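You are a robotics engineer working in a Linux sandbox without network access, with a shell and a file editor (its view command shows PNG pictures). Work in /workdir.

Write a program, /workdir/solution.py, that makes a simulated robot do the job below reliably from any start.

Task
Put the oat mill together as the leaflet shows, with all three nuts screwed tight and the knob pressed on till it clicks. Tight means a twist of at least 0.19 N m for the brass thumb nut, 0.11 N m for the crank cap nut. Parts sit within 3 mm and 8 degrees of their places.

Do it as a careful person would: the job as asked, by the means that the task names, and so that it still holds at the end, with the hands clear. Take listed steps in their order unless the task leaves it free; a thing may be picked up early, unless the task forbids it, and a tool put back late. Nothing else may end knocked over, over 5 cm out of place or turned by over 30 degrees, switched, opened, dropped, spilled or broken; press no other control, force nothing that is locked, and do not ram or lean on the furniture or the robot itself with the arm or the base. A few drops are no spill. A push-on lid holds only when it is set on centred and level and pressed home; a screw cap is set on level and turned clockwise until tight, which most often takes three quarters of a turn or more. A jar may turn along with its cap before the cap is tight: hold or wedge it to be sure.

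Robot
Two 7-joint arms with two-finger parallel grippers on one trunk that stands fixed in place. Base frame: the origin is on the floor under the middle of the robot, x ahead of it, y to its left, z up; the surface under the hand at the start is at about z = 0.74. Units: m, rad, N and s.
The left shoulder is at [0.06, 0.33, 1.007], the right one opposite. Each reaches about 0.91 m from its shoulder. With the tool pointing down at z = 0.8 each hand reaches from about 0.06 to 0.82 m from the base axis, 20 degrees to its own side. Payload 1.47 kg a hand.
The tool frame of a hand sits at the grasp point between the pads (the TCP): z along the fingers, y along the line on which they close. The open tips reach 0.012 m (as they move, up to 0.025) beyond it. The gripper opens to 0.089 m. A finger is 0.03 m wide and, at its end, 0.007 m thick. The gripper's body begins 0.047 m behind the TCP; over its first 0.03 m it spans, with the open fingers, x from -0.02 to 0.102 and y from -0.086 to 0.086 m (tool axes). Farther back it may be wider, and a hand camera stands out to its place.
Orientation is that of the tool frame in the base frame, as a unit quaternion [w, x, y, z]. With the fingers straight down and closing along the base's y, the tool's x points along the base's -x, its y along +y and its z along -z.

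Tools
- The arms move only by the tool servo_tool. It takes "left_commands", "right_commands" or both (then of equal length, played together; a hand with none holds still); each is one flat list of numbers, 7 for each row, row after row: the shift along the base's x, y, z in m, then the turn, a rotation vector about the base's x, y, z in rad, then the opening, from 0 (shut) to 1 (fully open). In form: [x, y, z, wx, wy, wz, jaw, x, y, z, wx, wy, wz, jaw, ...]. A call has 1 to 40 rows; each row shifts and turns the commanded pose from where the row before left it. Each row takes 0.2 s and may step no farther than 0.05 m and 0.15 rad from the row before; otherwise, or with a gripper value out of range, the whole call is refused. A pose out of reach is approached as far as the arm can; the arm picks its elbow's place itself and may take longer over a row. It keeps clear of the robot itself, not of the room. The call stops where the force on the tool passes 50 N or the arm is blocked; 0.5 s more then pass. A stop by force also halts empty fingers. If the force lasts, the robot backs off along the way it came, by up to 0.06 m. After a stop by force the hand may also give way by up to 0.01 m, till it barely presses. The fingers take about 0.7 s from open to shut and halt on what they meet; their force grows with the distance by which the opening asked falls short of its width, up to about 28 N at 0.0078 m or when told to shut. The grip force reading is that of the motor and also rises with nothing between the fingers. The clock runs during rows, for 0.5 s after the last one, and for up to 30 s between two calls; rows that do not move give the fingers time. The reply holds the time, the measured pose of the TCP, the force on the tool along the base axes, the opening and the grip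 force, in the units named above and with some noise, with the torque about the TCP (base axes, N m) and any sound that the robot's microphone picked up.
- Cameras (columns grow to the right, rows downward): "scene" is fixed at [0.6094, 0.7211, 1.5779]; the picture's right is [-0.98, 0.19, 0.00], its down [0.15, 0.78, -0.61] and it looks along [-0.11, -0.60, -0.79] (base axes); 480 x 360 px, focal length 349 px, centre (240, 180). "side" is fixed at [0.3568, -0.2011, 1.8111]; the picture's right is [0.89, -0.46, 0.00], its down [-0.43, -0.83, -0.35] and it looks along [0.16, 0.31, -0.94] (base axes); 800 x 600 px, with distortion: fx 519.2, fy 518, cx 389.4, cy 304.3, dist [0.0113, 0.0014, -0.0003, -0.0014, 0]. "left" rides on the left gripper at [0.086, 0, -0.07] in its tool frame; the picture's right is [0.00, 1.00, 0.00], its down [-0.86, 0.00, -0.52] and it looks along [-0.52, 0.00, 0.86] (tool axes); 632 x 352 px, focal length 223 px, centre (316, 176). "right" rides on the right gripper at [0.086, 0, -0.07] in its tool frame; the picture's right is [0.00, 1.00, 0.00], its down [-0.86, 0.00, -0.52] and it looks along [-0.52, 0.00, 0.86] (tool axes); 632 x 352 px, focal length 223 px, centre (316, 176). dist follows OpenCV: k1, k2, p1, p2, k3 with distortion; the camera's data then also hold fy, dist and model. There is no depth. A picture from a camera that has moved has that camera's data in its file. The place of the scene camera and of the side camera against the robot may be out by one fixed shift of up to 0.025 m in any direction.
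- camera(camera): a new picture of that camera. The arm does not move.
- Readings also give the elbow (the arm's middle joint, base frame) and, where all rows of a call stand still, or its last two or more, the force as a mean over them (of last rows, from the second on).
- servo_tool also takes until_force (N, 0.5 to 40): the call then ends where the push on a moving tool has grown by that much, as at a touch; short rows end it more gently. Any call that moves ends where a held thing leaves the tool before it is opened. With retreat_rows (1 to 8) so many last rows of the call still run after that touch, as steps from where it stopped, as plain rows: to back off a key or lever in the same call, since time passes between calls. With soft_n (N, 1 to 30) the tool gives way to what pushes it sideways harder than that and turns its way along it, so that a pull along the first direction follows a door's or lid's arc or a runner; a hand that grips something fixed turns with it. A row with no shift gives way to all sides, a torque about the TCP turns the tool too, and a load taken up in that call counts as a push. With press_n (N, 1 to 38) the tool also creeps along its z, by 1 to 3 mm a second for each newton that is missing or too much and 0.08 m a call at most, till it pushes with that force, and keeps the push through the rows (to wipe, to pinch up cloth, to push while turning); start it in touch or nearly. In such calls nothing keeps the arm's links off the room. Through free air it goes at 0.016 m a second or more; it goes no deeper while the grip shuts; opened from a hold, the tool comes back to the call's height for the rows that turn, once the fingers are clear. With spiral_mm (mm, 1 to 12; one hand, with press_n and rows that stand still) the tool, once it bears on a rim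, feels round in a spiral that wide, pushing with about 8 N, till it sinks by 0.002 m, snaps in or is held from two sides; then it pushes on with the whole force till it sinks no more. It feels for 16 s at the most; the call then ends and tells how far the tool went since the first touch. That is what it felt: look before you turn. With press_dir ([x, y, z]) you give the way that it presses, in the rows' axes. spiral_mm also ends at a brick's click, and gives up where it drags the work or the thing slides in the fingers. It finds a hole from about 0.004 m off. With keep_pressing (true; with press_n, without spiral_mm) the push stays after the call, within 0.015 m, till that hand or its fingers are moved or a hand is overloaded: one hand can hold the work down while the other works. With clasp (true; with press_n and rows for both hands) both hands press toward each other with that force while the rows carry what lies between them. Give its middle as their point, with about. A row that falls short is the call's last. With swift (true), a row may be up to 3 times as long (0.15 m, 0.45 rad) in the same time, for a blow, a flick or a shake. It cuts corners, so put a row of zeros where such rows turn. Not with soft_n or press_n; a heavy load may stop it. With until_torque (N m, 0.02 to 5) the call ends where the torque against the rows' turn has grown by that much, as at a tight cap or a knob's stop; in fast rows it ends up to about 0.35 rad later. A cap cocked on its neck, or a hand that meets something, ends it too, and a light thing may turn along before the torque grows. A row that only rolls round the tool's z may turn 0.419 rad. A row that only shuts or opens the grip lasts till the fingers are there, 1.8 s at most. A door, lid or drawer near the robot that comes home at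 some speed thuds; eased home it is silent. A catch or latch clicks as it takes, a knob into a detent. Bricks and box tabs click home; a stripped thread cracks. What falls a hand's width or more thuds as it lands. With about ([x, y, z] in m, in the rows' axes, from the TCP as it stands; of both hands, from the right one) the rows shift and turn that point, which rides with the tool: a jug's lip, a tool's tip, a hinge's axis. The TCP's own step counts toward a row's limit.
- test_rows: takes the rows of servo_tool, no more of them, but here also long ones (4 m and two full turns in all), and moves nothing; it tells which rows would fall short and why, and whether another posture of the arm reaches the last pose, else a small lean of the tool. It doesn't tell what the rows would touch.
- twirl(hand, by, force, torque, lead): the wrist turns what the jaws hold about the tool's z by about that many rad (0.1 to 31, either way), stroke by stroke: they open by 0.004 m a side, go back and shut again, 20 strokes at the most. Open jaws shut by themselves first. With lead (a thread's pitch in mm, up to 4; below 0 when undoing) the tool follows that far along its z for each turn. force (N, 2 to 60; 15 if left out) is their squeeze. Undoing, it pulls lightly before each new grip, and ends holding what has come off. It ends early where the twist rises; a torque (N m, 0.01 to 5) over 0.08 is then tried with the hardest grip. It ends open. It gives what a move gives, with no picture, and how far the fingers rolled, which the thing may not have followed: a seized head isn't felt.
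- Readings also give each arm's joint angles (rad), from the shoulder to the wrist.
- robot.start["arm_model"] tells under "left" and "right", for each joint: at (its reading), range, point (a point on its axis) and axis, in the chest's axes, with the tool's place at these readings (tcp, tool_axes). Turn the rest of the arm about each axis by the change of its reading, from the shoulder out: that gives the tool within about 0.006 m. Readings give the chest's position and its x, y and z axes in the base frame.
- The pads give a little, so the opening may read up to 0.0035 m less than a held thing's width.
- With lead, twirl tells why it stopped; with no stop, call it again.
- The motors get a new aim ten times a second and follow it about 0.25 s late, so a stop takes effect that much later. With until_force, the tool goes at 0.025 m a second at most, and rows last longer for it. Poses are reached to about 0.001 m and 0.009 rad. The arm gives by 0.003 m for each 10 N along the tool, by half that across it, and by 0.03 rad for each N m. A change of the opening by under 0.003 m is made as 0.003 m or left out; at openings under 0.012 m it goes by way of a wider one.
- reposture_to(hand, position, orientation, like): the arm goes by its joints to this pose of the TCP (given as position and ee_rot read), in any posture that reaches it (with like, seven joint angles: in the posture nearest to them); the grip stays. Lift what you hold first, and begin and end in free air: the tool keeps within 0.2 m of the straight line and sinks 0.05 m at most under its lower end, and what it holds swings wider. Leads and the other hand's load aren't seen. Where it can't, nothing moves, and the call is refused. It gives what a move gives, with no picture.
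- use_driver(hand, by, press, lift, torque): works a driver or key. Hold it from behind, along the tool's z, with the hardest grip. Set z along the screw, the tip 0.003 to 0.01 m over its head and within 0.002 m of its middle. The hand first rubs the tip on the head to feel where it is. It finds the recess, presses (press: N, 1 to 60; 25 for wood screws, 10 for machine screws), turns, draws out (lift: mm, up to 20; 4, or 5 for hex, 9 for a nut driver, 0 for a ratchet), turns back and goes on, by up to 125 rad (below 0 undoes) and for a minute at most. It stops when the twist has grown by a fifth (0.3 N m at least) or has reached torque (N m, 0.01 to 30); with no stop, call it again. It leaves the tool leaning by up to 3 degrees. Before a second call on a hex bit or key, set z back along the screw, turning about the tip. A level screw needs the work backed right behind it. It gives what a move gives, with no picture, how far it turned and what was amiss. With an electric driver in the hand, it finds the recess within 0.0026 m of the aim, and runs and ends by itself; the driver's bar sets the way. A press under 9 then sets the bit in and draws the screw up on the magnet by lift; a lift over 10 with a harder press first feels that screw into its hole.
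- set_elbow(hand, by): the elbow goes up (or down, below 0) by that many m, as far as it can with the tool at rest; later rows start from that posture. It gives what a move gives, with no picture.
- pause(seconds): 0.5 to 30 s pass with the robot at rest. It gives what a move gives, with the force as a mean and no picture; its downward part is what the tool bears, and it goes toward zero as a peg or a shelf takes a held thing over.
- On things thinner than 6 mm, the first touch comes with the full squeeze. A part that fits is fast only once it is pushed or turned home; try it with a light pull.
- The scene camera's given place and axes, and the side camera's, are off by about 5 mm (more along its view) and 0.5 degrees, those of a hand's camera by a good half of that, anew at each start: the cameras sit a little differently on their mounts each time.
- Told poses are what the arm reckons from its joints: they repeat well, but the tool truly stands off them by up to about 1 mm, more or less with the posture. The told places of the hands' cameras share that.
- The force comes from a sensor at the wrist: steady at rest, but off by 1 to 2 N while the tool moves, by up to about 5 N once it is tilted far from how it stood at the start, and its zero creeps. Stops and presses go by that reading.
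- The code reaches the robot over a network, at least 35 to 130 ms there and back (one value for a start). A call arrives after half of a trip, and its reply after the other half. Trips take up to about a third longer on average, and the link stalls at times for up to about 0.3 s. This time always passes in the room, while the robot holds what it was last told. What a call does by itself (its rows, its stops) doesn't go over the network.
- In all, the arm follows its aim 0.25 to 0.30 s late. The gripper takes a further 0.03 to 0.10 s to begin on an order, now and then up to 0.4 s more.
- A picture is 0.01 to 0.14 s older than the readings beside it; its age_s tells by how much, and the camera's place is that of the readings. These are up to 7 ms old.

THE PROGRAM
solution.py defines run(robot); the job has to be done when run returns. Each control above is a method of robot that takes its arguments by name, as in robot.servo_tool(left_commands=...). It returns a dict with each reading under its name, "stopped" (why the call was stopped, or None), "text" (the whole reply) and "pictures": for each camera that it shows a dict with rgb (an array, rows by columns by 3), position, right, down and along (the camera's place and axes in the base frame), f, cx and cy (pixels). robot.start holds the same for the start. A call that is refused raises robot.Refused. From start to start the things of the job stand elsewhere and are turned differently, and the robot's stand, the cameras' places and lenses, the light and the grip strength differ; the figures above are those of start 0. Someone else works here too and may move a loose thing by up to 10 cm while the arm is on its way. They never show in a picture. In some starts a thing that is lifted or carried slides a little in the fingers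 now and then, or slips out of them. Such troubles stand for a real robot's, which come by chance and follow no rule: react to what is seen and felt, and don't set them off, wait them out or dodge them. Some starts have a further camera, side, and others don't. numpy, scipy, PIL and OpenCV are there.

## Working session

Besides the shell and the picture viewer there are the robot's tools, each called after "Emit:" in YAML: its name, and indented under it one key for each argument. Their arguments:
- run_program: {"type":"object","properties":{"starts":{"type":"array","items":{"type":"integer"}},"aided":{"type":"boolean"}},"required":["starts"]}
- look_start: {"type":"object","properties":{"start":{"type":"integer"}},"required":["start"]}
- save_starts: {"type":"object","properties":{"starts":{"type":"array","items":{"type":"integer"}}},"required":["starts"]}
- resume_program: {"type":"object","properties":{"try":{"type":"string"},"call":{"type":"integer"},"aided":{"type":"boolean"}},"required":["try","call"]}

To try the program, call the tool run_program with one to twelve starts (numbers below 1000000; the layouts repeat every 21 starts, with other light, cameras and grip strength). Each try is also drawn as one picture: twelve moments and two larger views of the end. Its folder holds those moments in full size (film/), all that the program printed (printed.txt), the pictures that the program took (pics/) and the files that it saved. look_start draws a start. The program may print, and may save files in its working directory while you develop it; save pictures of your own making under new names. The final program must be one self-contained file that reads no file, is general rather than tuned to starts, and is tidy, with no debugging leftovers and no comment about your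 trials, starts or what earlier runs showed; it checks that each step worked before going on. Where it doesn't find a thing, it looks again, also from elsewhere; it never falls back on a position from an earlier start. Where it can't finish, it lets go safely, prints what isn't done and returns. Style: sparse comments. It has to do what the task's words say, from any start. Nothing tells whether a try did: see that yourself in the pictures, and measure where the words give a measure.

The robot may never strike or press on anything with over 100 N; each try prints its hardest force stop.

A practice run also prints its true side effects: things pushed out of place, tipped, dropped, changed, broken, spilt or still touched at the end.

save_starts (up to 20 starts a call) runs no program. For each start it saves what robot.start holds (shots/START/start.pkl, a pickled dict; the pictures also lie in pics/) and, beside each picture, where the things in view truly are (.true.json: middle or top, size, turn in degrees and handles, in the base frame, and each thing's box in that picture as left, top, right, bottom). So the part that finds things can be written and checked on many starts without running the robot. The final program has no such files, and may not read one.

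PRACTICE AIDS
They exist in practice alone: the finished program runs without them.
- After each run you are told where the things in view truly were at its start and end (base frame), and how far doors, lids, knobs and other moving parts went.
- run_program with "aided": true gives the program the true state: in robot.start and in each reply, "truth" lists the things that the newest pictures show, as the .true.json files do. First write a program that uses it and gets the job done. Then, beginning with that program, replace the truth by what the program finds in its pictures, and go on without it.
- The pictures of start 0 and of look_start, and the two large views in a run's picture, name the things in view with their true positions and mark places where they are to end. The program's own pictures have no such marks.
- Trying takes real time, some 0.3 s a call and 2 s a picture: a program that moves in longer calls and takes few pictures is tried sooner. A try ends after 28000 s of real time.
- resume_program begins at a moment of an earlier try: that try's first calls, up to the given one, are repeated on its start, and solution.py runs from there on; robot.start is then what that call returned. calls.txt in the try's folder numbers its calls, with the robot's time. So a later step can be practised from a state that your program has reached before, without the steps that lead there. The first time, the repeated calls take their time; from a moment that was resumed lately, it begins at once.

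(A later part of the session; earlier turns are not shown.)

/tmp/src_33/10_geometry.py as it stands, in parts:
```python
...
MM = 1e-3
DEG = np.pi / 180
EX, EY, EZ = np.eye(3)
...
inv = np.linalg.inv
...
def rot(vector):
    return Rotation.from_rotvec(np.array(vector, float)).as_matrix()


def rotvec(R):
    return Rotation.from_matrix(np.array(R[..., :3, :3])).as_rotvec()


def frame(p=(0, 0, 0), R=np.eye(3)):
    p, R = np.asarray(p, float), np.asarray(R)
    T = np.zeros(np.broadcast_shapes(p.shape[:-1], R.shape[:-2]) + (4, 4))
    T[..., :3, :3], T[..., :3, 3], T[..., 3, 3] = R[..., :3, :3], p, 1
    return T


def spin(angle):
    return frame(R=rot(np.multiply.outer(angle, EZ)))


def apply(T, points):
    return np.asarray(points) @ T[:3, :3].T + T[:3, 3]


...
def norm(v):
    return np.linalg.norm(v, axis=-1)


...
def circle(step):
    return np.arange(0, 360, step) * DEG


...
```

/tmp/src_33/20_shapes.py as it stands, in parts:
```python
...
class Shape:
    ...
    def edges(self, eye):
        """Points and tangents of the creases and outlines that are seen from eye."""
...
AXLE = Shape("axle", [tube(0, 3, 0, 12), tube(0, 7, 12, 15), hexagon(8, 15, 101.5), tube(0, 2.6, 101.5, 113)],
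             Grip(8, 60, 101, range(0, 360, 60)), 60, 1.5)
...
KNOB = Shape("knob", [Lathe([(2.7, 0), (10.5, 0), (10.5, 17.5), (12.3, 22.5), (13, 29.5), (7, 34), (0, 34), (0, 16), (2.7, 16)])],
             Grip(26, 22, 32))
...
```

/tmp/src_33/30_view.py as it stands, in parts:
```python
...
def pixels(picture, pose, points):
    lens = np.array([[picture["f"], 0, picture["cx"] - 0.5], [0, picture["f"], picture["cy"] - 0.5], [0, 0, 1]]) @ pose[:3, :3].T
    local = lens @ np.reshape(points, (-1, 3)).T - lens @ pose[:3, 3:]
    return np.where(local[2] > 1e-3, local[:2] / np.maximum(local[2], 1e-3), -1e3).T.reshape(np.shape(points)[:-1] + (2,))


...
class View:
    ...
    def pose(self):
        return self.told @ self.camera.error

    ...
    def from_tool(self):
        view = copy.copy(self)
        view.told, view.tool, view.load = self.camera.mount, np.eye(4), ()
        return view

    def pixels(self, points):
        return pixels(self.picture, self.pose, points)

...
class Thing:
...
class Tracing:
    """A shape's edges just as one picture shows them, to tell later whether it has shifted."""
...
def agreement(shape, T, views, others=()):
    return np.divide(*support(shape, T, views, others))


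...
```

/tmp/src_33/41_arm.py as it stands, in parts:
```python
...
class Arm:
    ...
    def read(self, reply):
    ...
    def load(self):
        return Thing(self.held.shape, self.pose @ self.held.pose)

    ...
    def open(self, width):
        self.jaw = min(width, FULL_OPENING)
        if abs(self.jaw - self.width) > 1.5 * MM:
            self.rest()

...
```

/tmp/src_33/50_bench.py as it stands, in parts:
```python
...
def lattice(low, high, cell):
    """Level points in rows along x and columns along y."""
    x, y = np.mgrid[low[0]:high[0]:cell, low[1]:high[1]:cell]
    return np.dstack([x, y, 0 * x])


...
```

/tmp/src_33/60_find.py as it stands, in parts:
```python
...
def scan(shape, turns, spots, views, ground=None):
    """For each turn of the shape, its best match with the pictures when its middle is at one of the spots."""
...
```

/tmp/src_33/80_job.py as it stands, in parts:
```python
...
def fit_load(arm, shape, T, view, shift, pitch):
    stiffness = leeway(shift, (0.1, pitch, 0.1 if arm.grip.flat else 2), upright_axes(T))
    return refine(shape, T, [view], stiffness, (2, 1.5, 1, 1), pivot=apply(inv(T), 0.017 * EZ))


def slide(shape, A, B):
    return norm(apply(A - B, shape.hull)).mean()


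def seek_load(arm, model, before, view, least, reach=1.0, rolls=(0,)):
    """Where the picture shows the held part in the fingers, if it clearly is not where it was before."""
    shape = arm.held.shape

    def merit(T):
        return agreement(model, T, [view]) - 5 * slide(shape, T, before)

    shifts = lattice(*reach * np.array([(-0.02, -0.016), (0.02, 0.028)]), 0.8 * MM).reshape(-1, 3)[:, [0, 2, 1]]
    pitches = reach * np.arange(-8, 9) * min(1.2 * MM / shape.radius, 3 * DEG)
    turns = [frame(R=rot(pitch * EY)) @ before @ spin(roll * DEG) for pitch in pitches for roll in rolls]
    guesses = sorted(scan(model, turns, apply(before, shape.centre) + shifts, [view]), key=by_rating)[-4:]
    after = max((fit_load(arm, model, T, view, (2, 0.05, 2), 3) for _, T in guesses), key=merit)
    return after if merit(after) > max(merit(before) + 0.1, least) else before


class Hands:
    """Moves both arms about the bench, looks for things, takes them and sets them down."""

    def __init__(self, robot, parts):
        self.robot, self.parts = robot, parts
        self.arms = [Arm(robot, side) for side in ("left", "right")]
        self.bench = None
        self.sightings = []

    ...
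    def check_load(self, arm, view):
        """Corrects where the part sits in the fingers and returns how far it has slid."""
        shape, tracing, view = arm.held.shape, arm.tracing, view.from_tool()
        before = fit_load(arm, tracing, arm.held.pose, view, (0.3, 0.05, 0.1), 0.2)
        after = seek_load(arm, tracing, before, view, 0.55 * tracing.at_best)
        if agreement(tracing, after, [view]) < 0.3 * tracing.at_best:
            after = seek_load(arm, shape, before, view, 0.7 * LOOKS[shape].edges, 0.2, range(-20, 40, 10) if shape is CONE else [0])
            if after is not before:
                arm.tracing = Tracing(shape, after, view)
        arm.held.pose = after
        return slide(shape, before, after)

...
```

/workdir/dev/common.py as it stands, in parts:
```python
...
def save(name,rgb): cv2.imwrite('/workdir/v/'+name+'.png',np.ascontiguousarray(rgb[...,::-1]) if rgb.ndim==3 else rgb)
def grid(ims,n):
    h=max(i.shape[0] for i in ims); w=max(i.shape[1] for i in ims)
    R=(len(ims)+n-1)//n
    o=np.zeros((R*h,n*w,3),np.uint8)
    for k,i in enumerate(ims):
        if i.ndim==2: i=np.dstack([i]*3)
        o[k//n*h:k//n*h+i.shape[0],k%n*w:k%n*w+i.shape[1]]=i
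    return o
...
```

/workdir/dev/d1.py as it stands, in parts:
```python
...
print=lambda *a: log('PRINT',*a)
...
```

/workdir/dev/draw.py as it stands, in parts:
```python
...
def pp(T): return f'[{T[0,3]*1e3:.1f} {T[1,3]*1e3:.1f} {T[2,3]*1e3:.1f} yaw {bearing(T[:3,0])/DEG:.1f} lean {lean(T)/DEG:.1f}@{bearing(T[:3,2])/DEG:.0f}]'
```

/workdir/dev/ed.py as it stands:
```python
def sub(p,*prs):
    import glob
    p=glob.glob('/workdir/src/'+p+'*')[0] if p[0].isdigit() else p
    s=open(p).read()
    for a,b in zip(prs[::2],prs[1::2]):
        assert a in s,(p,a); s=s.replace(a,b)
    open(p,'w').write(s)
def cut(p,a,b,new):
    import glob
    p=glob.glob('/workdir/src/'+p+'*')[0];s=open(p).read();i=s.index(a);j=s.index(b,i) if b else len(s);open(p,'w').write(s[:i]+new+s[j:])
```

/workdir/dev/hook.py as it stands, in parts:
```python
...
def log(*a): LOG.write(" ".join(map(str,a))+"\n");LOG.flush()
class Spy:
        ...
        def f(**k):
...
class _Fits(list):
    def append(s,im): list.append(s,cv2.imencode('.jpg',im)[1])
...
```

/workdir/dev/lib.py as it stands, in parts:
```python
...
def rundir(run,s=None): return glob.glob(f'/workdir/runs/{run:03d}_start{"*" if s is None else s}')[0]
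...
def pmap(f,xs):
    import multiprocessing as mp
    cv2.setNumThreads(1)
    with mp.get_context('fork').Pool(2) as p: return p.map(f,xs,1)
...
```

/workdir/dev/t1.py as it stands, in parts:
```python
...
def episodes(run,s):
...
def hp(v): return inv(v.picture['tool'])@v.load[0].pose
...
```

```bash
cd /workdir/dev; cat > k4.py <<'E'
from t1 import *
import re
class A: pass
def old(a,tr,b,w): return seek_load(a,tr,b,w,.55*tr.at_best)
def new(a,tr,b,w):
    n=seek_load(a,tr,b,w,.55*tr.at_best,.3)
    return seek_load(a,tr,n,w,.55*tr.at_best)
def one(x):
  run,s=x;out=[]
  ks=[int(m) for m in re.findall(r'SLID.* v(\d+) ag',open(rundir(run,s)+'/log.txt').read())]
  if not ks: return out
  for ep in episodes(run,s):
    if not any(v.n in ks for v in ep): continue
    sh=ep[0].load[0].shape;a=A();a.grip=sh.grip;T=hp(ep[1]);a.held=Thing(sh,T);tr=Tracing(sh,T,ep[0].from_tool())
    for v in ep[1:]:
      if v.n in ks:
        w=v.from_tool();b=fit_load(a,tr,hp(v),w,(0.3,0.05,0.1),0.2);o,n=old(a,tr,b,w),new(a,tr,b,w);piv=apply(inv(b),.017*EZ)
        d=lambda B:'%.2f x%.1f z%.1f p%.1f'%(agreement(tr,B,[w]),*((apply(B,piv)-apply(b,piv))*1e3)[[0,2]],rotvec(B@inv(b))[1]/DEG)
        out.append(f'{run}/{s} v{v.n} {sh.name} {agreement(tr,b,[w]):.2f}/{tr.at_best:.2f} old {d(o)}'+(f'  NEW {d(n)}' if slide(sh,o,n)>.5*MM else ''))
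  return out
if __name__=='__main__':
  for o in pmap(one,[(34,s) for s in(66,67,69,76,78,79,80,81,83,85,98)]+[(32,s) for s in(63,65,68,70,71,72,73,75,82)]):
    for l in o: print(l)
E
time python k4.py
```

```text
34/66 v131 burr deck 0.39/0.78 old 0.69 x0.2 z1.0 p1.8
34/66 v150 axle 0.03/0.71 old 0.03 x0.0 z0.0 p-0.0
34/66 v152 axle 0.32/0.71 old 0.32 x0.0 z0.0 p0.0
34/66 v153 axle 0.07/0.71 old 0.07 x0.0 z0.0 p0.0
34/66 v154 axle -0.01/0.71 old -0.01 x0.0 z0.0 p0.0
34/66 v155 axle 0.05/0.71 old 0.05 x0.0 z0.0 p0.0
34/66 v284 cone burr 0.18/0.64 old 0.49 x-2.1 z0.9 p5.0
34/66 v400 crank 0.37/0.71 old 0.62 x-0.2 z1.0 p-2.8
34/69 v107 burr deck 0.19/0.79 old 0.70 x-0.2 z1.5 p4.7
34/69 v150 ring burr 0.30/0.72 old 0.57 x-3.9 z4.0 p0.3  NEW 0.58 x-4.5 z4.0 p3.5
34/76 v75 spacer post 0.36/0.71 old 0.66 x-0.8 z-0.7 p1.4  NEW 0.67 x-1.5 z0.0 p1.5
34/76 v100 cone burr 0.24/0.61 old 0.37 x-2.8 z1.8 p0.7  NEW 0.38 x-3.9 z2.9 p1.6
34/78 v79 burr deck 0.34/0.79 old 0.68 x-0.5 z0.2 p-3.8
34/78 v93 axle 0.44/0.68 old 0.56 x-1.4 z2.4 p0.1  NEW 0.56 x-0.6 z1.7 p-0.1
34/78 v217 knob 0.31/0.68 old 0.49 x-3.4 z3.0 p15.0  NEW 0.55 x-1.6 z0.1 p2.6
34/79 v153 bridge 0.42/0.75 old 0.56 x0.1 z0.1 p1.3
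34/80 v151 bridge 0.42/0.78 old 0.64 x-0.1 z2.3 p0.3
34/80 v155 bridge 0.36/0.78 old 0.59 x-0.1 z0.1 p-1.7
34/80 v214 knob 0.34/0.72 old 0.66 x-2.2 z0.4 p2.7
34/81 v81 axle 0.49/0.71 old 0.59 x0.7 z-1.2 p-1.4  NEW 0.60 x-0.3 z-0.2 p-1.0
34/81 v83 axle 0.44/0.71 old 0.57 x-2.5 z2.8 p2.3  NEW 0.57 x-1.7 z2.1 p1.9
34/81 v191 crank 0.33/0.74 old 0.50 x-2.8 z2.7 p7.0  NEW 0.51 x0.5 z-0.4 p3.6
34/83 v80 axle 0.06/0.69 old 0.42 x-2.5 z4.8 p5.1  NEW 0.44 x3.9 z8.4 p-2.8
34/83 v86 axle 0.28/0.69 old 0.48 x-5.5 z10.0 p2.5  NEW 0.47 x-4.1 z8.4 p1.9
34/83 v197 crank 0.39/0.70 old 0.51 x-0.2 z0.9 p-0.8
34/98 v88 burr deck 0.34/0.75 old 0.63 x-0.3 z0.1 p-4.1
34/98 v93 burr deck 0.40/0.75 old 0.61 x-0.8 z0.5 p-4.1
32/65 v67 spacer post 0.14/0.71 old 0.68 x-9.4 z15.9 p-0.0
32/65 v112 ring burr 0.35/0.74 old 0.55 x-2.6 z1.7 p0.2  NEW 0.55 x-1.7 z-0.3 p3.0
32/65 v115 ring burr 0.38/0.74 old 0.59 x-3.6 z2.9 p0.8
32/65 v153 bridge 0.37/0.79 old 0.58 x1.2 z-1.3 p-0.8
32/70 v111 axle 0.39/0.68 old 0.53 x-0.2 z1.5 p-0.3  NEW 0.53 x-0.7 z2.1 p-0.0
32/70 v127 ring burr 0.37/0.78 old 0.69 x0.1 z1.2 p-0.9
32/70 v194 bridge 0.46/0.79 old 0.67 x0.3 z0.5 p3.0
32/70 v244 crank 0.21/0.79 old 0.48 x-0.8 z2.2 p-1.6
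32/72 v37 flour cup 0.14/0.77 old 0.62 x1.0 z9.8 p0.9
32/72 v84 burr deck 0.56/0.79 old 0.69 x-0.3 z0.3 p-0.7
32/72 v145 bridge 0.48/0.75 old 0.70 x0.0 z1.2 p0.2
32/72 v158 thumb nut 0.24/0.73 old 0.55 x-0.6 z1.9 p-0.8
32/73 v140 bridge 0.43/0.73 old 0.56 x3.1 z-1.2 p-1.1  NEW 0.54 x0.1 z-0.2 p-0.6
32/73 v143 bridge 0.42/0.73 old 0.57 x-0.1 z0.1 p-0.7
32/73 v144 bridge 0.41/0.73 old 0.60 x-1.4 z0.2 p0.4
32/82 v43 flour cup 0.17/0.71 old 0.57 x1.5 z0.1 p0.1  NEW 0.56 x1.6 z0.1 p0.2
real	0m23.010s
user	0m35.447s
sys	0m1.893s
```

```bash
cd /workdir; dev/lg 34 83 262 290 160 | grep -v "repos\|uf10"; dev/pr 34 83 282 366 | cut -c1-900; echo; dev/lg 34 66 488 556 150 | grep "PLAN\|load\|SLID\|sunk\|locate\|pick"; dev/pr 34 66 510 672 | cut -c1-700
```

```text
 #262 398s r servo 1 [ 0.6 -1.1 -19.9] -> [ 729.7 -171.2 883.6] F [0.4 0.7 0.7] w24.5
 #263 401s r servo 11 [ 1.9 -2.8 -39.9] uf6} -> [ 730.8 -174. 841.4] F [0.1 0.3 0.2] w24.0 M [-0.04 0. 0. ]
 fit26 pick axle v[77, 78] [732.2 -174.9 750.1 yaw -148.2 lean 0.3@-88] moved [-0.2 0.6 0. ] [-0. -0. -0.6] ag 0.41
 #265 402s r servo 3 [0. 0. 0.] -> [ 731.1 -173.9 841.7] F [0.6 0.5 0.1] w8.0
 fit27 fit_load axle v[79] [-6.5 -0.1 91.3 yaw 90.0 lean 174.8@0] moved [-0.1 -0.1 -0. ] [ 0. -0. 0.] ag 0.34
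 #267 404s r servo 7 [ 0. 0. 30.] -> [ 731.5 -174.9 872. ] F [ 0.1 0.5 -0.6] w8.0
 SLID axle 6 [-4.6 -0.1 96.9 yaw 90.0 lean 174.4@0] v80 ag 0.66/0.66
 #269 407s r servo 7 [-29.2 -6.8 175. ] -> [ 702. -180.9 1047. ] F [-0.1 0.6 -0.3] w8.0
 #270 408s r servo 1 [0. 0. 8.5] -> [ 702.3 -181.7 1054.3] F [-0.1 0.4 -0.7] w8.0
 #272 411s r servo 5 [ 34.3 20.5 -100. ] -> [670.4 34.7 954.8] F [ 0.4 0.4 -0.9] w8.0
 #274 413s r servo 4 [-34.3 -20.5 100. ] -> [ 635.7 13.4 1054.9] F [ 0. 0.2 -0.9] w8.0
 #275 414s r servo 4 [ 43.1 -74.3 -25. ] -> [ 678.9 -60.8 1030.9] F [ 0.4 0.8 -0.4] w8.0
 load [-4.5 0.0 96.9 yaw 90.0 lean 174.4@-0] v82 ag 0.61/0.66
 fit28 fit base v[81, 82] [682.5 -10.8 750.1 yaw -90.2 lean 0.0@-61] moved [-0.5 -0.1 -0.5] [0. 0. 0.2] ag 0.68
 #277 416s r servo 1 [ 0. 0. 17.] -> [ 678.6 -60.5 1047.3] F [ 0. 0.4 -0.2] w8.0
 #278 418s r servo 6 [ -0.6 49.9 -100. ] -> [678. -10.4 947.3] F [ 0.4 0.7 -0.3] w8.0
 #279 419s r servo 3 [0. 0. 0.] -> [677.9 -10.4 947.3] F [ 0.4 0.6 -0.6] w8.0
 sunk axle 99.9 for 100 off [0. 0.]
 load [-4.6 0.0 96.9 yaw 90.0 lean 174.4@-0] v83 ag 0.42/0.66
 fit29 locate burr deck v[81, 82, 83] [682.6 -11.2 826.6 yaw -89.8 lean 0.0@174] moved [-0.5 -1. 0. ] [-0. -0. -0.1] ag 0.60
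 #281 420s r servo 2 [-0.5 -0.9 -0.1] -> [677.9 -11.3 947.3] F [-0.2 0.5 -0.6] w8.0
 #282 422s r servo 17 [ 0. 0. -20.9] uf4.8} -> [677.6 -11.3 943.6] F [0.4 0.5 0.3] w8.0 M [-0.08 0.02 0. ] row 7 (right hand): touch"}
 load [-4.6 0.1 96.8 yaw 90.0 lean 174.3@-1] v84 ag 0.40/0.66
 PROBING z97.8 [-0.1 -0.2 0.1] push [] next [ 0.3 0.6 -0. ]
 #285 425s r servo 7 [ 0. 0. -5.2] uf4.8} -> [678. -10.2 943.6] F [-0.2 0. 3.8] w8.0 M [-0.04 0.1 0. ]
 PROBING z97.8 [0.5 1.1 0.2] push [] next [ 0.8 0. -0. ]
 #287 429s r servo 7 [ 0. 0. -5.2] uf4.8} -> [678.9 -11.3 940.2] F [ 1. 1. -0.7] w8.0 M [-0.06 -0.01 0. ]
 #288 431s r servo 12 [ 0. 0. -13.8] uf4.8} -> [678.8 -11.1 931.8] F [0.5 0.4 0. ] w8.0 M [ 0. -0.02 0. ] row 10 (right hand): touch"}
 load [-4.5 0.1 96.9 yaw 90.0 lean 174.4@-1] v85 ag 0.47/0.66
 PROBING z86.0 [1.2 0.2 0. ] push [] next [0. 0. 0.]
-0.1,-0.2,0.1:97.8 0.5,1.1,0.2:97.8 1.2,0.2,0.:86.0 1.,0.2,-0.:86.1 0.2,-0.1,-0.:86.0 0.4,0.6,-0.:85.9 -0.6,0.4,-0.:86.1 0.5,-0.4,0.:85.7 0.8,1.1,0.:86.0 1.1,1.3,-0.:86.1 0.9,0.,0.:86.0 0.5,-0.5,0.:85.9 1.9,0.1,-0.:85.9 0.6,1.3,0.1:85.9 0.8,2.,-0.:85.9 0.,2.,0.:85.9 -0.2,1.6,0.:86.0 1.6,1.8,0.:86.0 2.3,-0.3,0.1:85.7 -0.3,0.3,0.1:85.9 0.2,-0.5,0.1:85.9 0.6,1.7,0.1:86.1 1.4,1.,0.1:85.8 0.9,1.7,0.1:85.9 0.5,1.9,0.1:86.0 0.5,-0.4,0.1:85.9 2.7,0.2,0.1:85.7 -0.7,0.1,0.1:86.1 0.9,-0.4,0.:85.7 -0.1,-0.1,0.1:86.0 0.,2.2,0.1:85.9 -0.6,1.4,0.1:85.8 -0.4,0.4,0.1:86.0 -1.,0.3,0.1:85.9 -1.5,0.1,0.1:85.9 -1.8,0.8,0.1:85.9 0.6,-0.6,0.1:86.3 -0.2,1.,0.1:85.8 -2.5,0.,0.1:88.1 1.,0.7,0.:85.9

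PLAN axle [681.6 -74.3 751.3 yaw 168.1 lean 0.2@-167] cost 0.5 right pitch 10 w 8+16 cpu 187
 fit30 pick axle v[147] [681.2 -73.4 751.3 yaw 163.8 lean 0.2@-173] moved [-0.5 0.9 0. ] [-0. -0. -4.3] ag 0.42
 fit31 pick axle v[147, 148] [681.5 -73.7 751.3 yaw 154.4 lean 0.2@174] moved [ 0.3 -0.2 0. ] [-0. -0. -9.4] ag 0.44
 fit32 fit_load axle v[149] [-12.6 0.1 90.4 yaw -30.4 lean 169.9@-0] moved [-0.2 0.1 -0.1] [-0. -0. 0.] ag 0.35
 SLID axle 7 [-7.3 0.0 96.6 yaw -30.3 lean 171.4@0] v150 ag 0.69/0.69
 SLID axle 2 [-9.6 0.3 95.7 yaw -30.4 lean 169.8@-0] v152 ag 0.45/0.69
 SLID axle 3 [-13.5 0.3 93.1 yaw -30.6 lean 167.6@-1] v153 ag 0.64/0.64
-1.9,0.3,-0.1:110.4 2.4,0.4,-0.1:110.1 3.3,0.2,0.:109.8 1.9,0.8,0.:108.4 2.9,2.4,-0.1:107.9 -8.4,2.7,-0.2:107.0 0.7,-0.5,-0.1:109.5 0.7,0.2,-0.2:109.4 0.1,0.5,-0.2:109.3 0.3,-0.3,-0.2:109.4 -0.6,0.4,-0.2:109.4 -0.2,0.3,-0.2:109.3 1.6,1.2,-0.2:109.1 
sunk axle 100.2 for 100 off [-0.2  1.7]
 -0.1,1.2,-0.2:96.8 1.4,-0.1,-0.:96.8 -0.6,0.1,0.4:96.6 1.2,0.9,-0.1:96.6 0.1,-0.7,-0.:96.6 0.8,0.2,-0.2:96.4 -1.1,-0.6,0.3:95.5 -1.8,-1.5,-0.2:95.6 -3.1,-0.7,0.2:95.5 -1.5,0.4,-0.2:96.0 -1.7,-1.4,-0.1:96.6 -4.,-0.4,0.2:95.7 -3.1,0.2,-0.3:95.7 2.5,-0.4,0.3:96.5 -1.5,0.8,-0.3:95.4 -2.3,-0.2,0.2:95.3 -2.8,1.5,0.1:95.6 -2.9,0.5,-0.3:96.4 -0.4,-1.3,0.2:96.6 -0.2,0.1,0.1:96.5 1.,-1.2,-0.3:96.5 0.5,0.6,0.2:96.0 -1.8,2.6,-0.3:95.4 -1.1,1.9,0.3:95.3 -0.4,3.7,0.3:95.0 -0.6,3.4,-0.3:95.4 -2.5,2.7,-0.3:95.3 1.8,3.,0.2:96.5 -2.5,3.,0.2:95.2 -0.5,3.6,-0.3:96.3 0.3,1.5,0.3:95.8 0.4,-1.1,-0.2:95.9 1.2,0.5,0.1:96.2 2.5,-0.9,0.2:96.0 -1.3,-2.2,-0.3:95.4 1.6,1.3,0.3:96.3 0.8,-1.5,-0.2:96.0 0.2,1.5,0.2:95.4 -0
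```

```bash
cd /workdir/dev; cat > k5.py <<'E'
from t1 import *
ims=[]
for run,s,ks in ((34,83,(77,78,79,80,81,82)),(34,66,(147,148,149,150,151,152))):
  for ep in episodes(run,s):
    for i,v in enumerate(ep):
      if v.n in ks:
        sh=v.load[0].shape;T=hp(ep[min(i+1,len(ep)-1)]);w=v.from_tool();print(s,v.n,pp(T))
        im=cv2.resize(v.rgb[100:352,246:386],None,fx=2,fy=2,interpolation=cv2.INTER_CUBIC)
        for p in w.edges(sh,T)[1][::2]: cv2.circle(im,tuple(np.int32((p-[246,100]+.5)*2)),0,(0,255,255),-1)
        ims.append(im)
save('a',grid(ims,6))
E
python k5.py
```

```text
83 79 [-6.5 -0.1 91.3 yaw 90.0 lean 174.8@0]
83 80 [-4.6 -0.1 96.9 yaw 90.0 lean 174.4@0]
83 81 [-4.6 -0.1 96.9 yaw 90.0 lean 174.4@0]
83 82 [-4.5 0.0 96.9 yaw 90.0 lean 174.4@-0]
66 149 [-12.6 0.1 90.4 yaw -30.4 lean 169.9@-0]
66 150 [-7.3 0.0 96.6 yaw -30.3 lean 171.4@0]
66 151 [-7.3 0.0 96.6 yaw -30.3 lean 171.4@0]
66 152 [-9.6 0.3 95.7 yaw -30.4 lean 169.8@-0]
```

View /workdir/v/a.png

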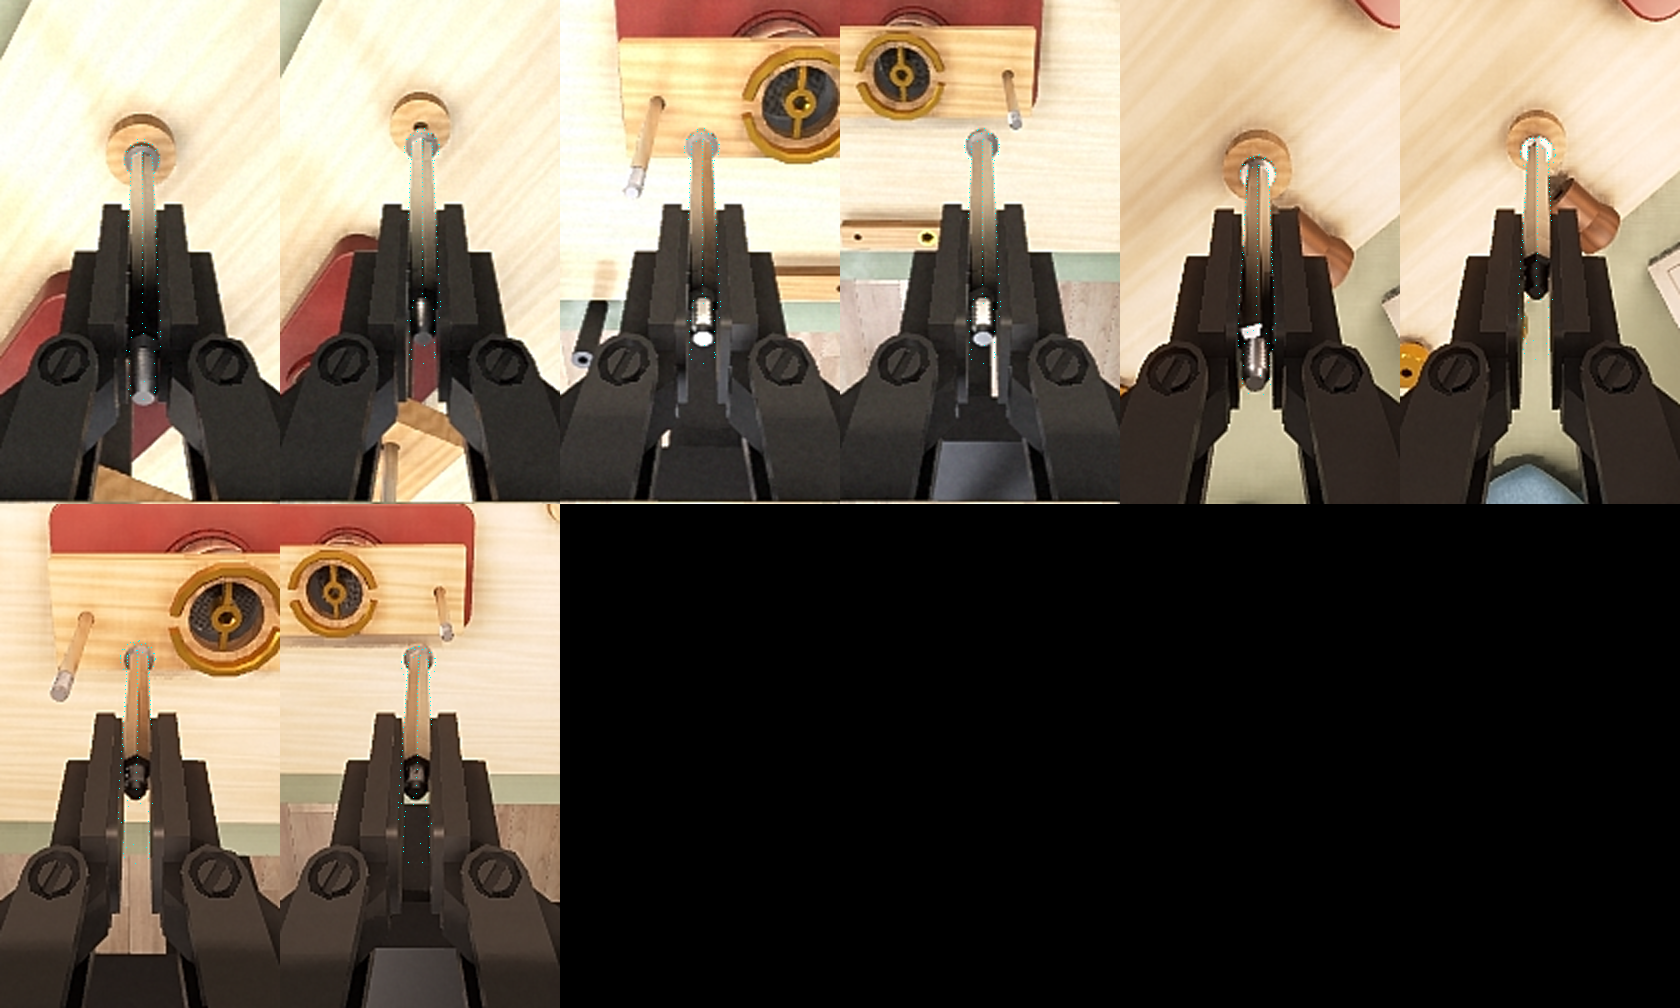

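```bash
cd /workdir/dev; grep -n "^AXLE" -A3 ../src/20_shapes.py </dev/null; cat > k6.py <<'E'
from t1 import *
class A: pass
for run,s,ks in ((34,83,(80,82)),(34,66,(150,152)),(34,81,(81,83))):
  for ep in episodes(run,s):
    for v in ep:
      if v.n in ks:
        sh=v.load[0].shape;a=A();a.grip=sh.grip;T=hp(ep[1]);a.held=Thing(sh,T);w=v.from_tool();tr=Tracing(sh,T,ep[0].from_tool())
        print(s,v.n,'%.2f'%tr.at_best,len(tr.points))
        for m in (tr,sh):
          o=[]
          for dz in range(0,38,3):
            b=T@frame(-dz*MM*EZ);shifts=lattice((-.01,-.0016),(.01,.0016),.8*MM).reshape(-1,3)[:,[0,2,1]]
            g=sorted(scan(m,[frame(R=rot(p*EY))@b for p in np.arange(-6,7)*1.2*DEG],apply(b,sh.centre)+shifts,[w]),key=by_rating)[-2:]
            F=max((fit_load(a,m,G,w,(2,.05,1),3) for _,G in g),key=lambda F:agreement(m,F,[w]))
            o.append('%.0f:%.2f(p%.0f)'%((F-T)[2,3]*1e3,agreement(m,F,[w]),rotvec(F@inv(T))[1]/DEG))
          print('  ',*o)
E
python k6.py
```

```text
195:AXLE = Shape("axle", [tube(0, 3, 0, 12), tube(0, 7, 12, 15), hexagon(8, 15, 101.5), tube(0, 2.6, 101.5, 113)],
196-             Grip(8, 60, 101, range(0, 360, 60)), 60, 1.5)
197-CONE = Shape("cone burr", [Lathe([(0, 0), (14, 0), (14, 3), (9.3, 16), (8.8, 17), (8.8, 28), (0, 28)]),
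198-                           hexagon(8.6, 0, 28, cut=True)], Grip(17.6, 17, 28), 60, 1)
83 80 0.69 161
   0:0.32(p5) 3:0.36(p-4) 6:0.45(p5) 8:0.46(p6) 13:0.47(p-1) 16:0.48(p1) 19:0.48(p2) 21:0.44(p1) 23:0.45(p4) 25:0.43(p1) 28:0.42(p2) 31:0.41(p3) 34:0.39(p-5)
   1:0.30(p8) 2:0.32(p-2) 7:0.38(p-3) 9:0.31(p-7) 13:0.36(p0) 15:0.31(p-5) 16:0.36(p2) 18:0.32(p-5) 24:0.38(p6) 25:0.36(p7) 28:0.36(p-5) 31:0.36(p-4) 34:0.36(p-4)
83 82 0.69 161
   1:0.50(p3) 2:0.49(p2) 6:0.51(p6) 10:0.53(p0) 12:0.55(p1) 13:0.55(p2) 19:0.57(p1) 20:0.55(p-7) 25:0.55(p1) 25:0.55(p1) 28:0.54(p2) 31:0.53(p-5) 34:0.51(p-5)
   1:0.38(p-3) 3:0.38(p-1) 5:0.42(p-2) 9:0.42(p1) 12:0.39(p-6) 14:0.47(p1) 19:0.46(p0) 21:0.44(p-5) 22:0.45(p1) 25:0.46(p-4) 28:0.45(p-5) 31:0.45(p-4) 34:0.45(p-4)
66 150 0.71 242
   1:0.38(p2) 4:0.39(p3) 6:0.36(p-5) 9:0.37(p-4) 12:0.39(p-3) 13:0.40(p-3) 18:0.45(p-3) 21:0.48(p-2) 23:0.49(p-1) 25:0.50(p-1) 28:0.49(p0) 31:0.46(p1) 35:0.44(p2)
   1:0.34(p2) 4:0.36(p1) 5:0.34(p0) 9:0.40(p-4) 12:0.40(p-3) 15:0.39(p-4) 18:0.44(p-3) 21:0.45(p-1) 22:0.45(p-1) 25:0.48(p-1) 28:0.44(p-0) 32:0.44(p1) 35:0.45(p-6)
66 152 0.71 242
   -0:0.30(p-1) 2:0.33(p-0) 7:0.32(p5) 8:0.36(p2) 13:0.37(p4) 15:0.41(p-4) 18:0.44(p-3) 21:0.46(p-2) 24:0.46(p-2) 28:0.47(p-1) 30:0.47(p-1) 32:0.42(p-4) 33:0.41(p-4)
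   1:0.28(p-2) 4:0.29(p-0) 7:0.30(p0) 9:0.31(p-4) 12:0.34(p-5) 14:0.37(p-6) 18:0.39(p-4) 21:0.41(p-3) 24:0.46(p-2) 27:0.48(p-1) 29:0.48(p-1) 32:0.46(p-0) 34:0.47(p0)
81 81 0.71 222
   1:0.61(p-1) 1:0.61(p-0) 4:0.58(p1) 7:0.55(p2) 10:0.53(p4) 14:0.51(p-4) 17:0.49(p-3) 18:0.46(p-7) 23:0.48(p-3) 26:0.47(p-5) 28:0.45(p-6) 30:0.45(p-7) 33:0.45(p-8)
   -2:0.41(p-2) 3:0.42(p3) 6:0.41(p5) 9:0.39(p7) 11:0.37(p4) 14:0.42(p-7) 17:0.42(p-6) 19:0.41(p-6) 23:0.38(p-5) 25:0.38(p-5) 30:0.41(p-7) 30:0.40(p-8) 33:0.40(p-8)
81 83 0.71 222
   -0:0.55(p-0) 2:0.56(p1) 4:0.55(p2) 7:0.54(p3) 11:0.50(p5) 13:0.49(p6) 17:0.45(p-8) 18:0.45(p-7) 22:0.44(p-8) 25:0.42(p-7) 27:0.41(p-7) 30:0.41(p-7) 33:0.40(p-7)
   1:0.40(p-1) 2:0.40(p-6) 6:0.41(p-6) 9:0.40(p-4) 12:0.41(p-5) 13:0.39(p-5) 18:0.37(p-5) 19:0.37(p-5) 23:0.35(p-4) 25:0.37(p-5) 30:0.39(p-8) 30:0.39(p-8) 33:0.38(p-7)
```

```bash
cd /workdir/dev; cat > k7.py <<'E'
from t1 import *
ims=[]
for run,s in ((34,83),(34,66),(34,81),(34,78),(34,79),(34,85),(34,98)):
  for ep in episodes(run,s):
    sh=ep[0].load[0].shape
    if sh is AXLE:
        T=hp(ep[1]);w=ep[0].from_tool();tr=Tracing(sh,T,w);P=apply(inv(T),w.edges(sh,T)[0])
        B=[0,11,15.5,50,100,102,112,114];print(s,np.histogram(P[:,2]*1e3,B)[0],np.histogram(tr.points[:,2]*1e3,B)[0])
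        im=cv2.resize(w.rgb[160:320,296:336],None,fx=5,fy=5,interpolation=cv2.INTER_CUBIC);im=np.uint8(255*(im/255)**.6)
        for p in w.edges(sh,T)[1]: cv2.circle(im,tuple(np.int32((p-[296,160]+.5)*5)),0,(255,0,0),-1)
        for p in w.edges(tr,T)[1]: cv2.circle(im,tuple(np.int32((p-[296,160]+.5)*5)),1,(0,255,255),-1)
        ims.append(im);break
save('a',grid(ims,7))
E
python k7.py
```

```text
83 [ 6 48 69 78 19 14 13] [ 3 41 49 47  8 10  3]
66 [  6  54  70 117  26  14  13] [  3  43  61 102  11  11  11]
81 [  3  55  89 108  21  14  13] [ 3 50 60 87  6  8  8]
78 [  0  54  80 102  21  14  13] [ 0 46 37 71 13 12 10]
79 [  8  54  86 105  21  14  13] [ 2 47 82 86 10  9 10]
85 [ 6 54 86 82 21 14 13] [ 2 47 76 68  8 11  6]
98 [ 10  53  88 108  22  14  13] [ 3 49 81 83 11 12  7]
```

View /workdir/v/a.png

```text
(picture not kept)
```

```bash
cd /workdir/dev; cp ../src/80_job.py /tmp/80_old.py; cat > /tmp/e.py <<'E'
from ed import *
cut('80','def seek_load','class Hands','''def seek_load(arm, model, before, view, least, reaches, rolls=(0,)):
    """Where the picture shows the held part in the fingers, if it clearly is not where it was before."""
    shape, down = arm.held.shape, arm.pose[2, :3] * [-1, 0, -1]
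    centre = apply(before, shape.centre)

    def merit(T):
        ways = apply(T - before, shape.hull)
        return agreement(model, T, [view]) - 6 * norm(ways - 0.8 * max(ways.mean(0) @ down, 0) * down).mean()

    guesses = list(scan(model, [before], centre + np.outer(np.arange(0, 0.035, 0.7 * MM), down), [view]))
    for reach in reaches:
        shifts = lattice(*reach * np.array([(-0.02, -0.016), (0.02, 0.028)]), 0.8 * MM).reshape(-1, 3)[:, [0, 2, 1]]
        pitches = reach * np.arange(-8, 9) * min(1.2 * MM / shape.radius, 3 * DEG)
        turns = [frame(R=rot(pitch * EY)) @ before @ spin(roll * DEG) for pitch in pitches for roll in rolls]
        guesses += sorted(scan(model, turns, centre + shifts, [view]), key=by_rating)[-3:]
    after = max((fit_load(arm, model, T, view, (2, 0.05, 2), 3) for _, T in guesses), key=merit)
    return after if merit(after) > max(merit(before) + 0.1, least) else before


''')
sub('80','view, 0.55 * tracing.at_best)','view, 0.55 * tracing.at_best, [0.3, 1])','.edges, 0.2, range','.edges, [0.2], range')
E
PYTHONPATH=. python /tmp/e.py; grep -n -B3 -A2 "^class Hands" ../src/80_job.py </dev/null
cat > k4.py <<'E'
from t1 import *
import re
src=open('/tmp/80_old.py').read();exec(src[src.index('def seek_load'):src.index('class Hands')].replace('seek_load','seek_old'))
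class A: pass
def old(a,tr,b,w): return seek_old(a,tr,b,w,.55*tr.at_best)
def new(a,tr,b,w): return seek_load(a,tr,b,w,.55*tr.at_best,[.3,1])
ALL=len(sys.argv)>1
def one(x):
  run,s=x;out=[]
  ks=[int(m) for m in re.findall(r'SLID.* v(\d+) ag',open(rundir(run,s)+'/log.txt').read())]
  for ep in episodes(run,s):
    if ALL==any(v.n in ks for v in ep): continue
    sh=ep[0].load[0].shape;a=A();a.grip=sh.grip;T=hp(ep[1]);a.held=Thing(sh,T);tr=Tracing(sh,T,ep[0].from_tool())
    for v in ep[1:7 if ALL else None]:
      if v.n in ks or ALL:
        a.pose=v.picture['tool']
        w=v.from_tool();b=fit_load(a,tr,hp(v),w,(0.3,0.05,0.1),0.2);n=new(a,tr,b,w);piv=apply(inv(b),.017*EZ)
        if ALL and n is b: continue
        o=old(a,tr,b,w)
        d=lambda B:'%.2f x%.1f z%.1f p%.1f'%(agreement(tr,B,[w]),*((apply(B,piv)-apply(b,piv))*1e3)[[0,2]],rotvec(B@inv(b))[1]/DEG)
        if slide(sh,o,n)>.5*MM: out.append(f'{run}/{s} v{v.n} {sh.name} {agreement(tr,b,[w]):.2f}/{tr.at_best:.2f} old {d(o)}  NEW {d(n)} dn{-a.pose[2,0]:.2f}')
  return out
if __name__=='__main__':
  for o in pmap(one,[(34,s) for s in(66,67,69,76,78,79,80,81,83,85,98)]+[(32,s) for s in(63,65,68,70,71,72,73,75,82)]):
    for l in o: print(l)
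E
time python k4.py; echo ALL; time python k4.py 1
```

```text
48-    return after if merit(after) > max(merit(before) + 0.1, least) else before
49-
50-
51:class Hands:
52-    """Moves both arms about the bench, looks for things, takes them and sets them down."""
53-
34/66 v150 axle 0.03/0.71 old 0.03 x0.0 z0.0 p-0.0  NEW 0.49 x-4.7 z25.8 p-0.4 dn-0.17
34/66 v155 axle 0.05/0.71 old 0.05 x0.0 z0.0 p0.0  NEW 0.44 x-2.3 z10.9 p-8.0 dn-0.33
34/69 v150 ring burr 0.30/0.72 old 0.57 x-3.9 z4.0 p0.3  NEW 0.58 x-4.5 z4.0 p3.5 dn-0.87
34/76 v75 spacer post 0.36/0.71 old 0.66 x-0.8 z-0.7 p1.4  NEW 0.67 x-1.5 z0.0 p1.5 dn-0.50
34/76 v100 cone burr 0.24/0.61 old 0.37 x-2.8 z1.8 p0.7  NEW 0.38 x-3.9 z2.9 p1.6 dn-0.43
34/78 v93 axle 0.44/0.68 old 0.56 x-1.4 z2.4 p0.1  NEW 0.56 x-0.5 z1.6 p-0.2 dn-0.26
34/78 v217 knob 0.31/0.68 old 0.49 x-3.4 z3.0 p15.0  NEW 0.54 x-2.0 z0.6 p2.0 dn-0.94
34/81 v81 axle 0.49/0.71 old 0.59 x0.7 z-1.2 p-1.4  NEW 0.60 x-0.3 z-0.2 p-1.0 dn-0.09
34/81 v83 axle 0.44/0.71 old 0.57 x-2.5 z2.8 p2.3  NEW 0.57 x-1.7 z2.1 p1.9 dn-0.11
34/81 v191 crank 0.33/0.74 old 0.50 x-2.8 z2.7 p7.0  NEW 0.51 x0.6 z-0.5 p3.0 dn-0.27
34/83 v80 axle 0.06/0.69 old 0.42 x-2.5 z4.8 p5.1  NEW 0.47 x-1.4 z14.1 p-0.3 dn-0.08
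32/65 v112 ring burr 0.35/0.74 old 0.55 x-2.6 z1.7 p0.2  NEW 0.55 x-1.7 z-0.3 p3.0 dn-0.87
32/73 v140 bridge 0.43/0.73 old 0.56 x3.1 z-1.2 p-1.1  NEW 0.54 x0.1 z-0.2 p-0.6 dn-0.00
ALL
34/79 v217 knob 0.37/0.64 old 0.37 x0.0 z0.0 p-0.0  NEW 0.54 x-10.3 z14.1 p-9.7 dn-0.86
34/79 v218 knob 0.43/0.64 old 0.43 x0.0 z0.0 p-0.0  NEW 0.55 x-0.5 z0.6 p2.9 dn-0.86
34/79 v219 knob 0.34/0.64 old 0.34 x0.0 z0.0 p-0.0  NEW 0.47 x-1.5 z2.4 p6.8 dn-0.86
34/83 v233 knob 0.26/0.72 old 0.26 x0.0 z0.0 p-0.0  NEW 0.56 x-1.5 z-0.7 p3.1 dn-0.86
34/83 v234 knob 0.25/0.72 old 0.25 x0.0 z0.0 p0.0  NEW 0.58 x-1.3 z-0.7 p2.1 dn-0.86
32/75 v102 ring burr 0.48/0.77 old 0.48 x0.0 z0.0 p0.0  NEW 0.59 x-1.4 z2.1 p0.4 dn-0.83
real	0m20.130s
user	0m35.505s
sys	0m2.195s

real	2m3.342s
user	3m52.761s
sys	0m1.060s
```

```bash
cd /workdir/dev; cat > k8.py <<'E'
from t1 import *
ims=[];i2=[]
for run,s in ((34,79),(34,83),(34,78),(34,85)):
  for ep in episodes(run,s):
    sh=ep[0].load[0].shape
    if sh is KNOB:
        T=hp(ep[1]);w=ep[0].from_tool();tr=Tracing(sh,T,w);c=np.int32(w.pixels(apply(T,KNOB.centre)));o=c-[40,45]
        for v,L in((ep[0],ims),(ep[2],i2)):
            im=cv2.resize(v.rgb[o[1]:o[1]+80,o[0]:o[0]+80],None,fx=5,fy=5,interpolation=cv2.INTER_CUBIC);im=np.uint8(255*(im/255)**.6)
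            for p in w.edges(sh,T)[1]: cv2.circle(im,tuple(np.int32((p-o+.5)*5)),1,(255,0,0),-1)
            for p in w.edges(tr,T)[1]: cv2.circle(im,tuple(np.int32((p-o+.5)*5)),1,(0,255,255),-1)
            L.append(im)
        break
save('a',grid(ims+i2,4))
E
python k8.py; sed -n '/^class Lathe/,/^class Prism/p' ../src/20_shapes.py | head -60
```

```text
class Lathe:
    """A solid of revolution about a vertical axis through (x, 0)."""

    def __init__(self, profile, x=0.0, cut=False):
        self.profile, self.x, self.cut = Outline(profile), x, cut
        self.high = self.profile.corners[:, 1].max()

    def holds(self, x, y, z):
        return self.profile.holds(np.hypot(x - self.x, y), z)

    def creases(self, step):
        for r, z in self.profile.corners[self.profile.sharp & (self.profile.corners[:, 0] > 0)]:
            angle = spread(0, 2 * np.pi, min(step / r, 0.6))
            yield np.c_[r * heading(angle) + [self.x, 0, z], heading(angle + np.pi / 2)]

    def flanks(self, step):
        at, along = self.profile.walk(step)
        outward = (along[:, 1] > 0.2) & (not self.cut)
        return np.c_[np.full(len(at), self.x) * MM, at * MM, along][outward]


class Prism:
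```

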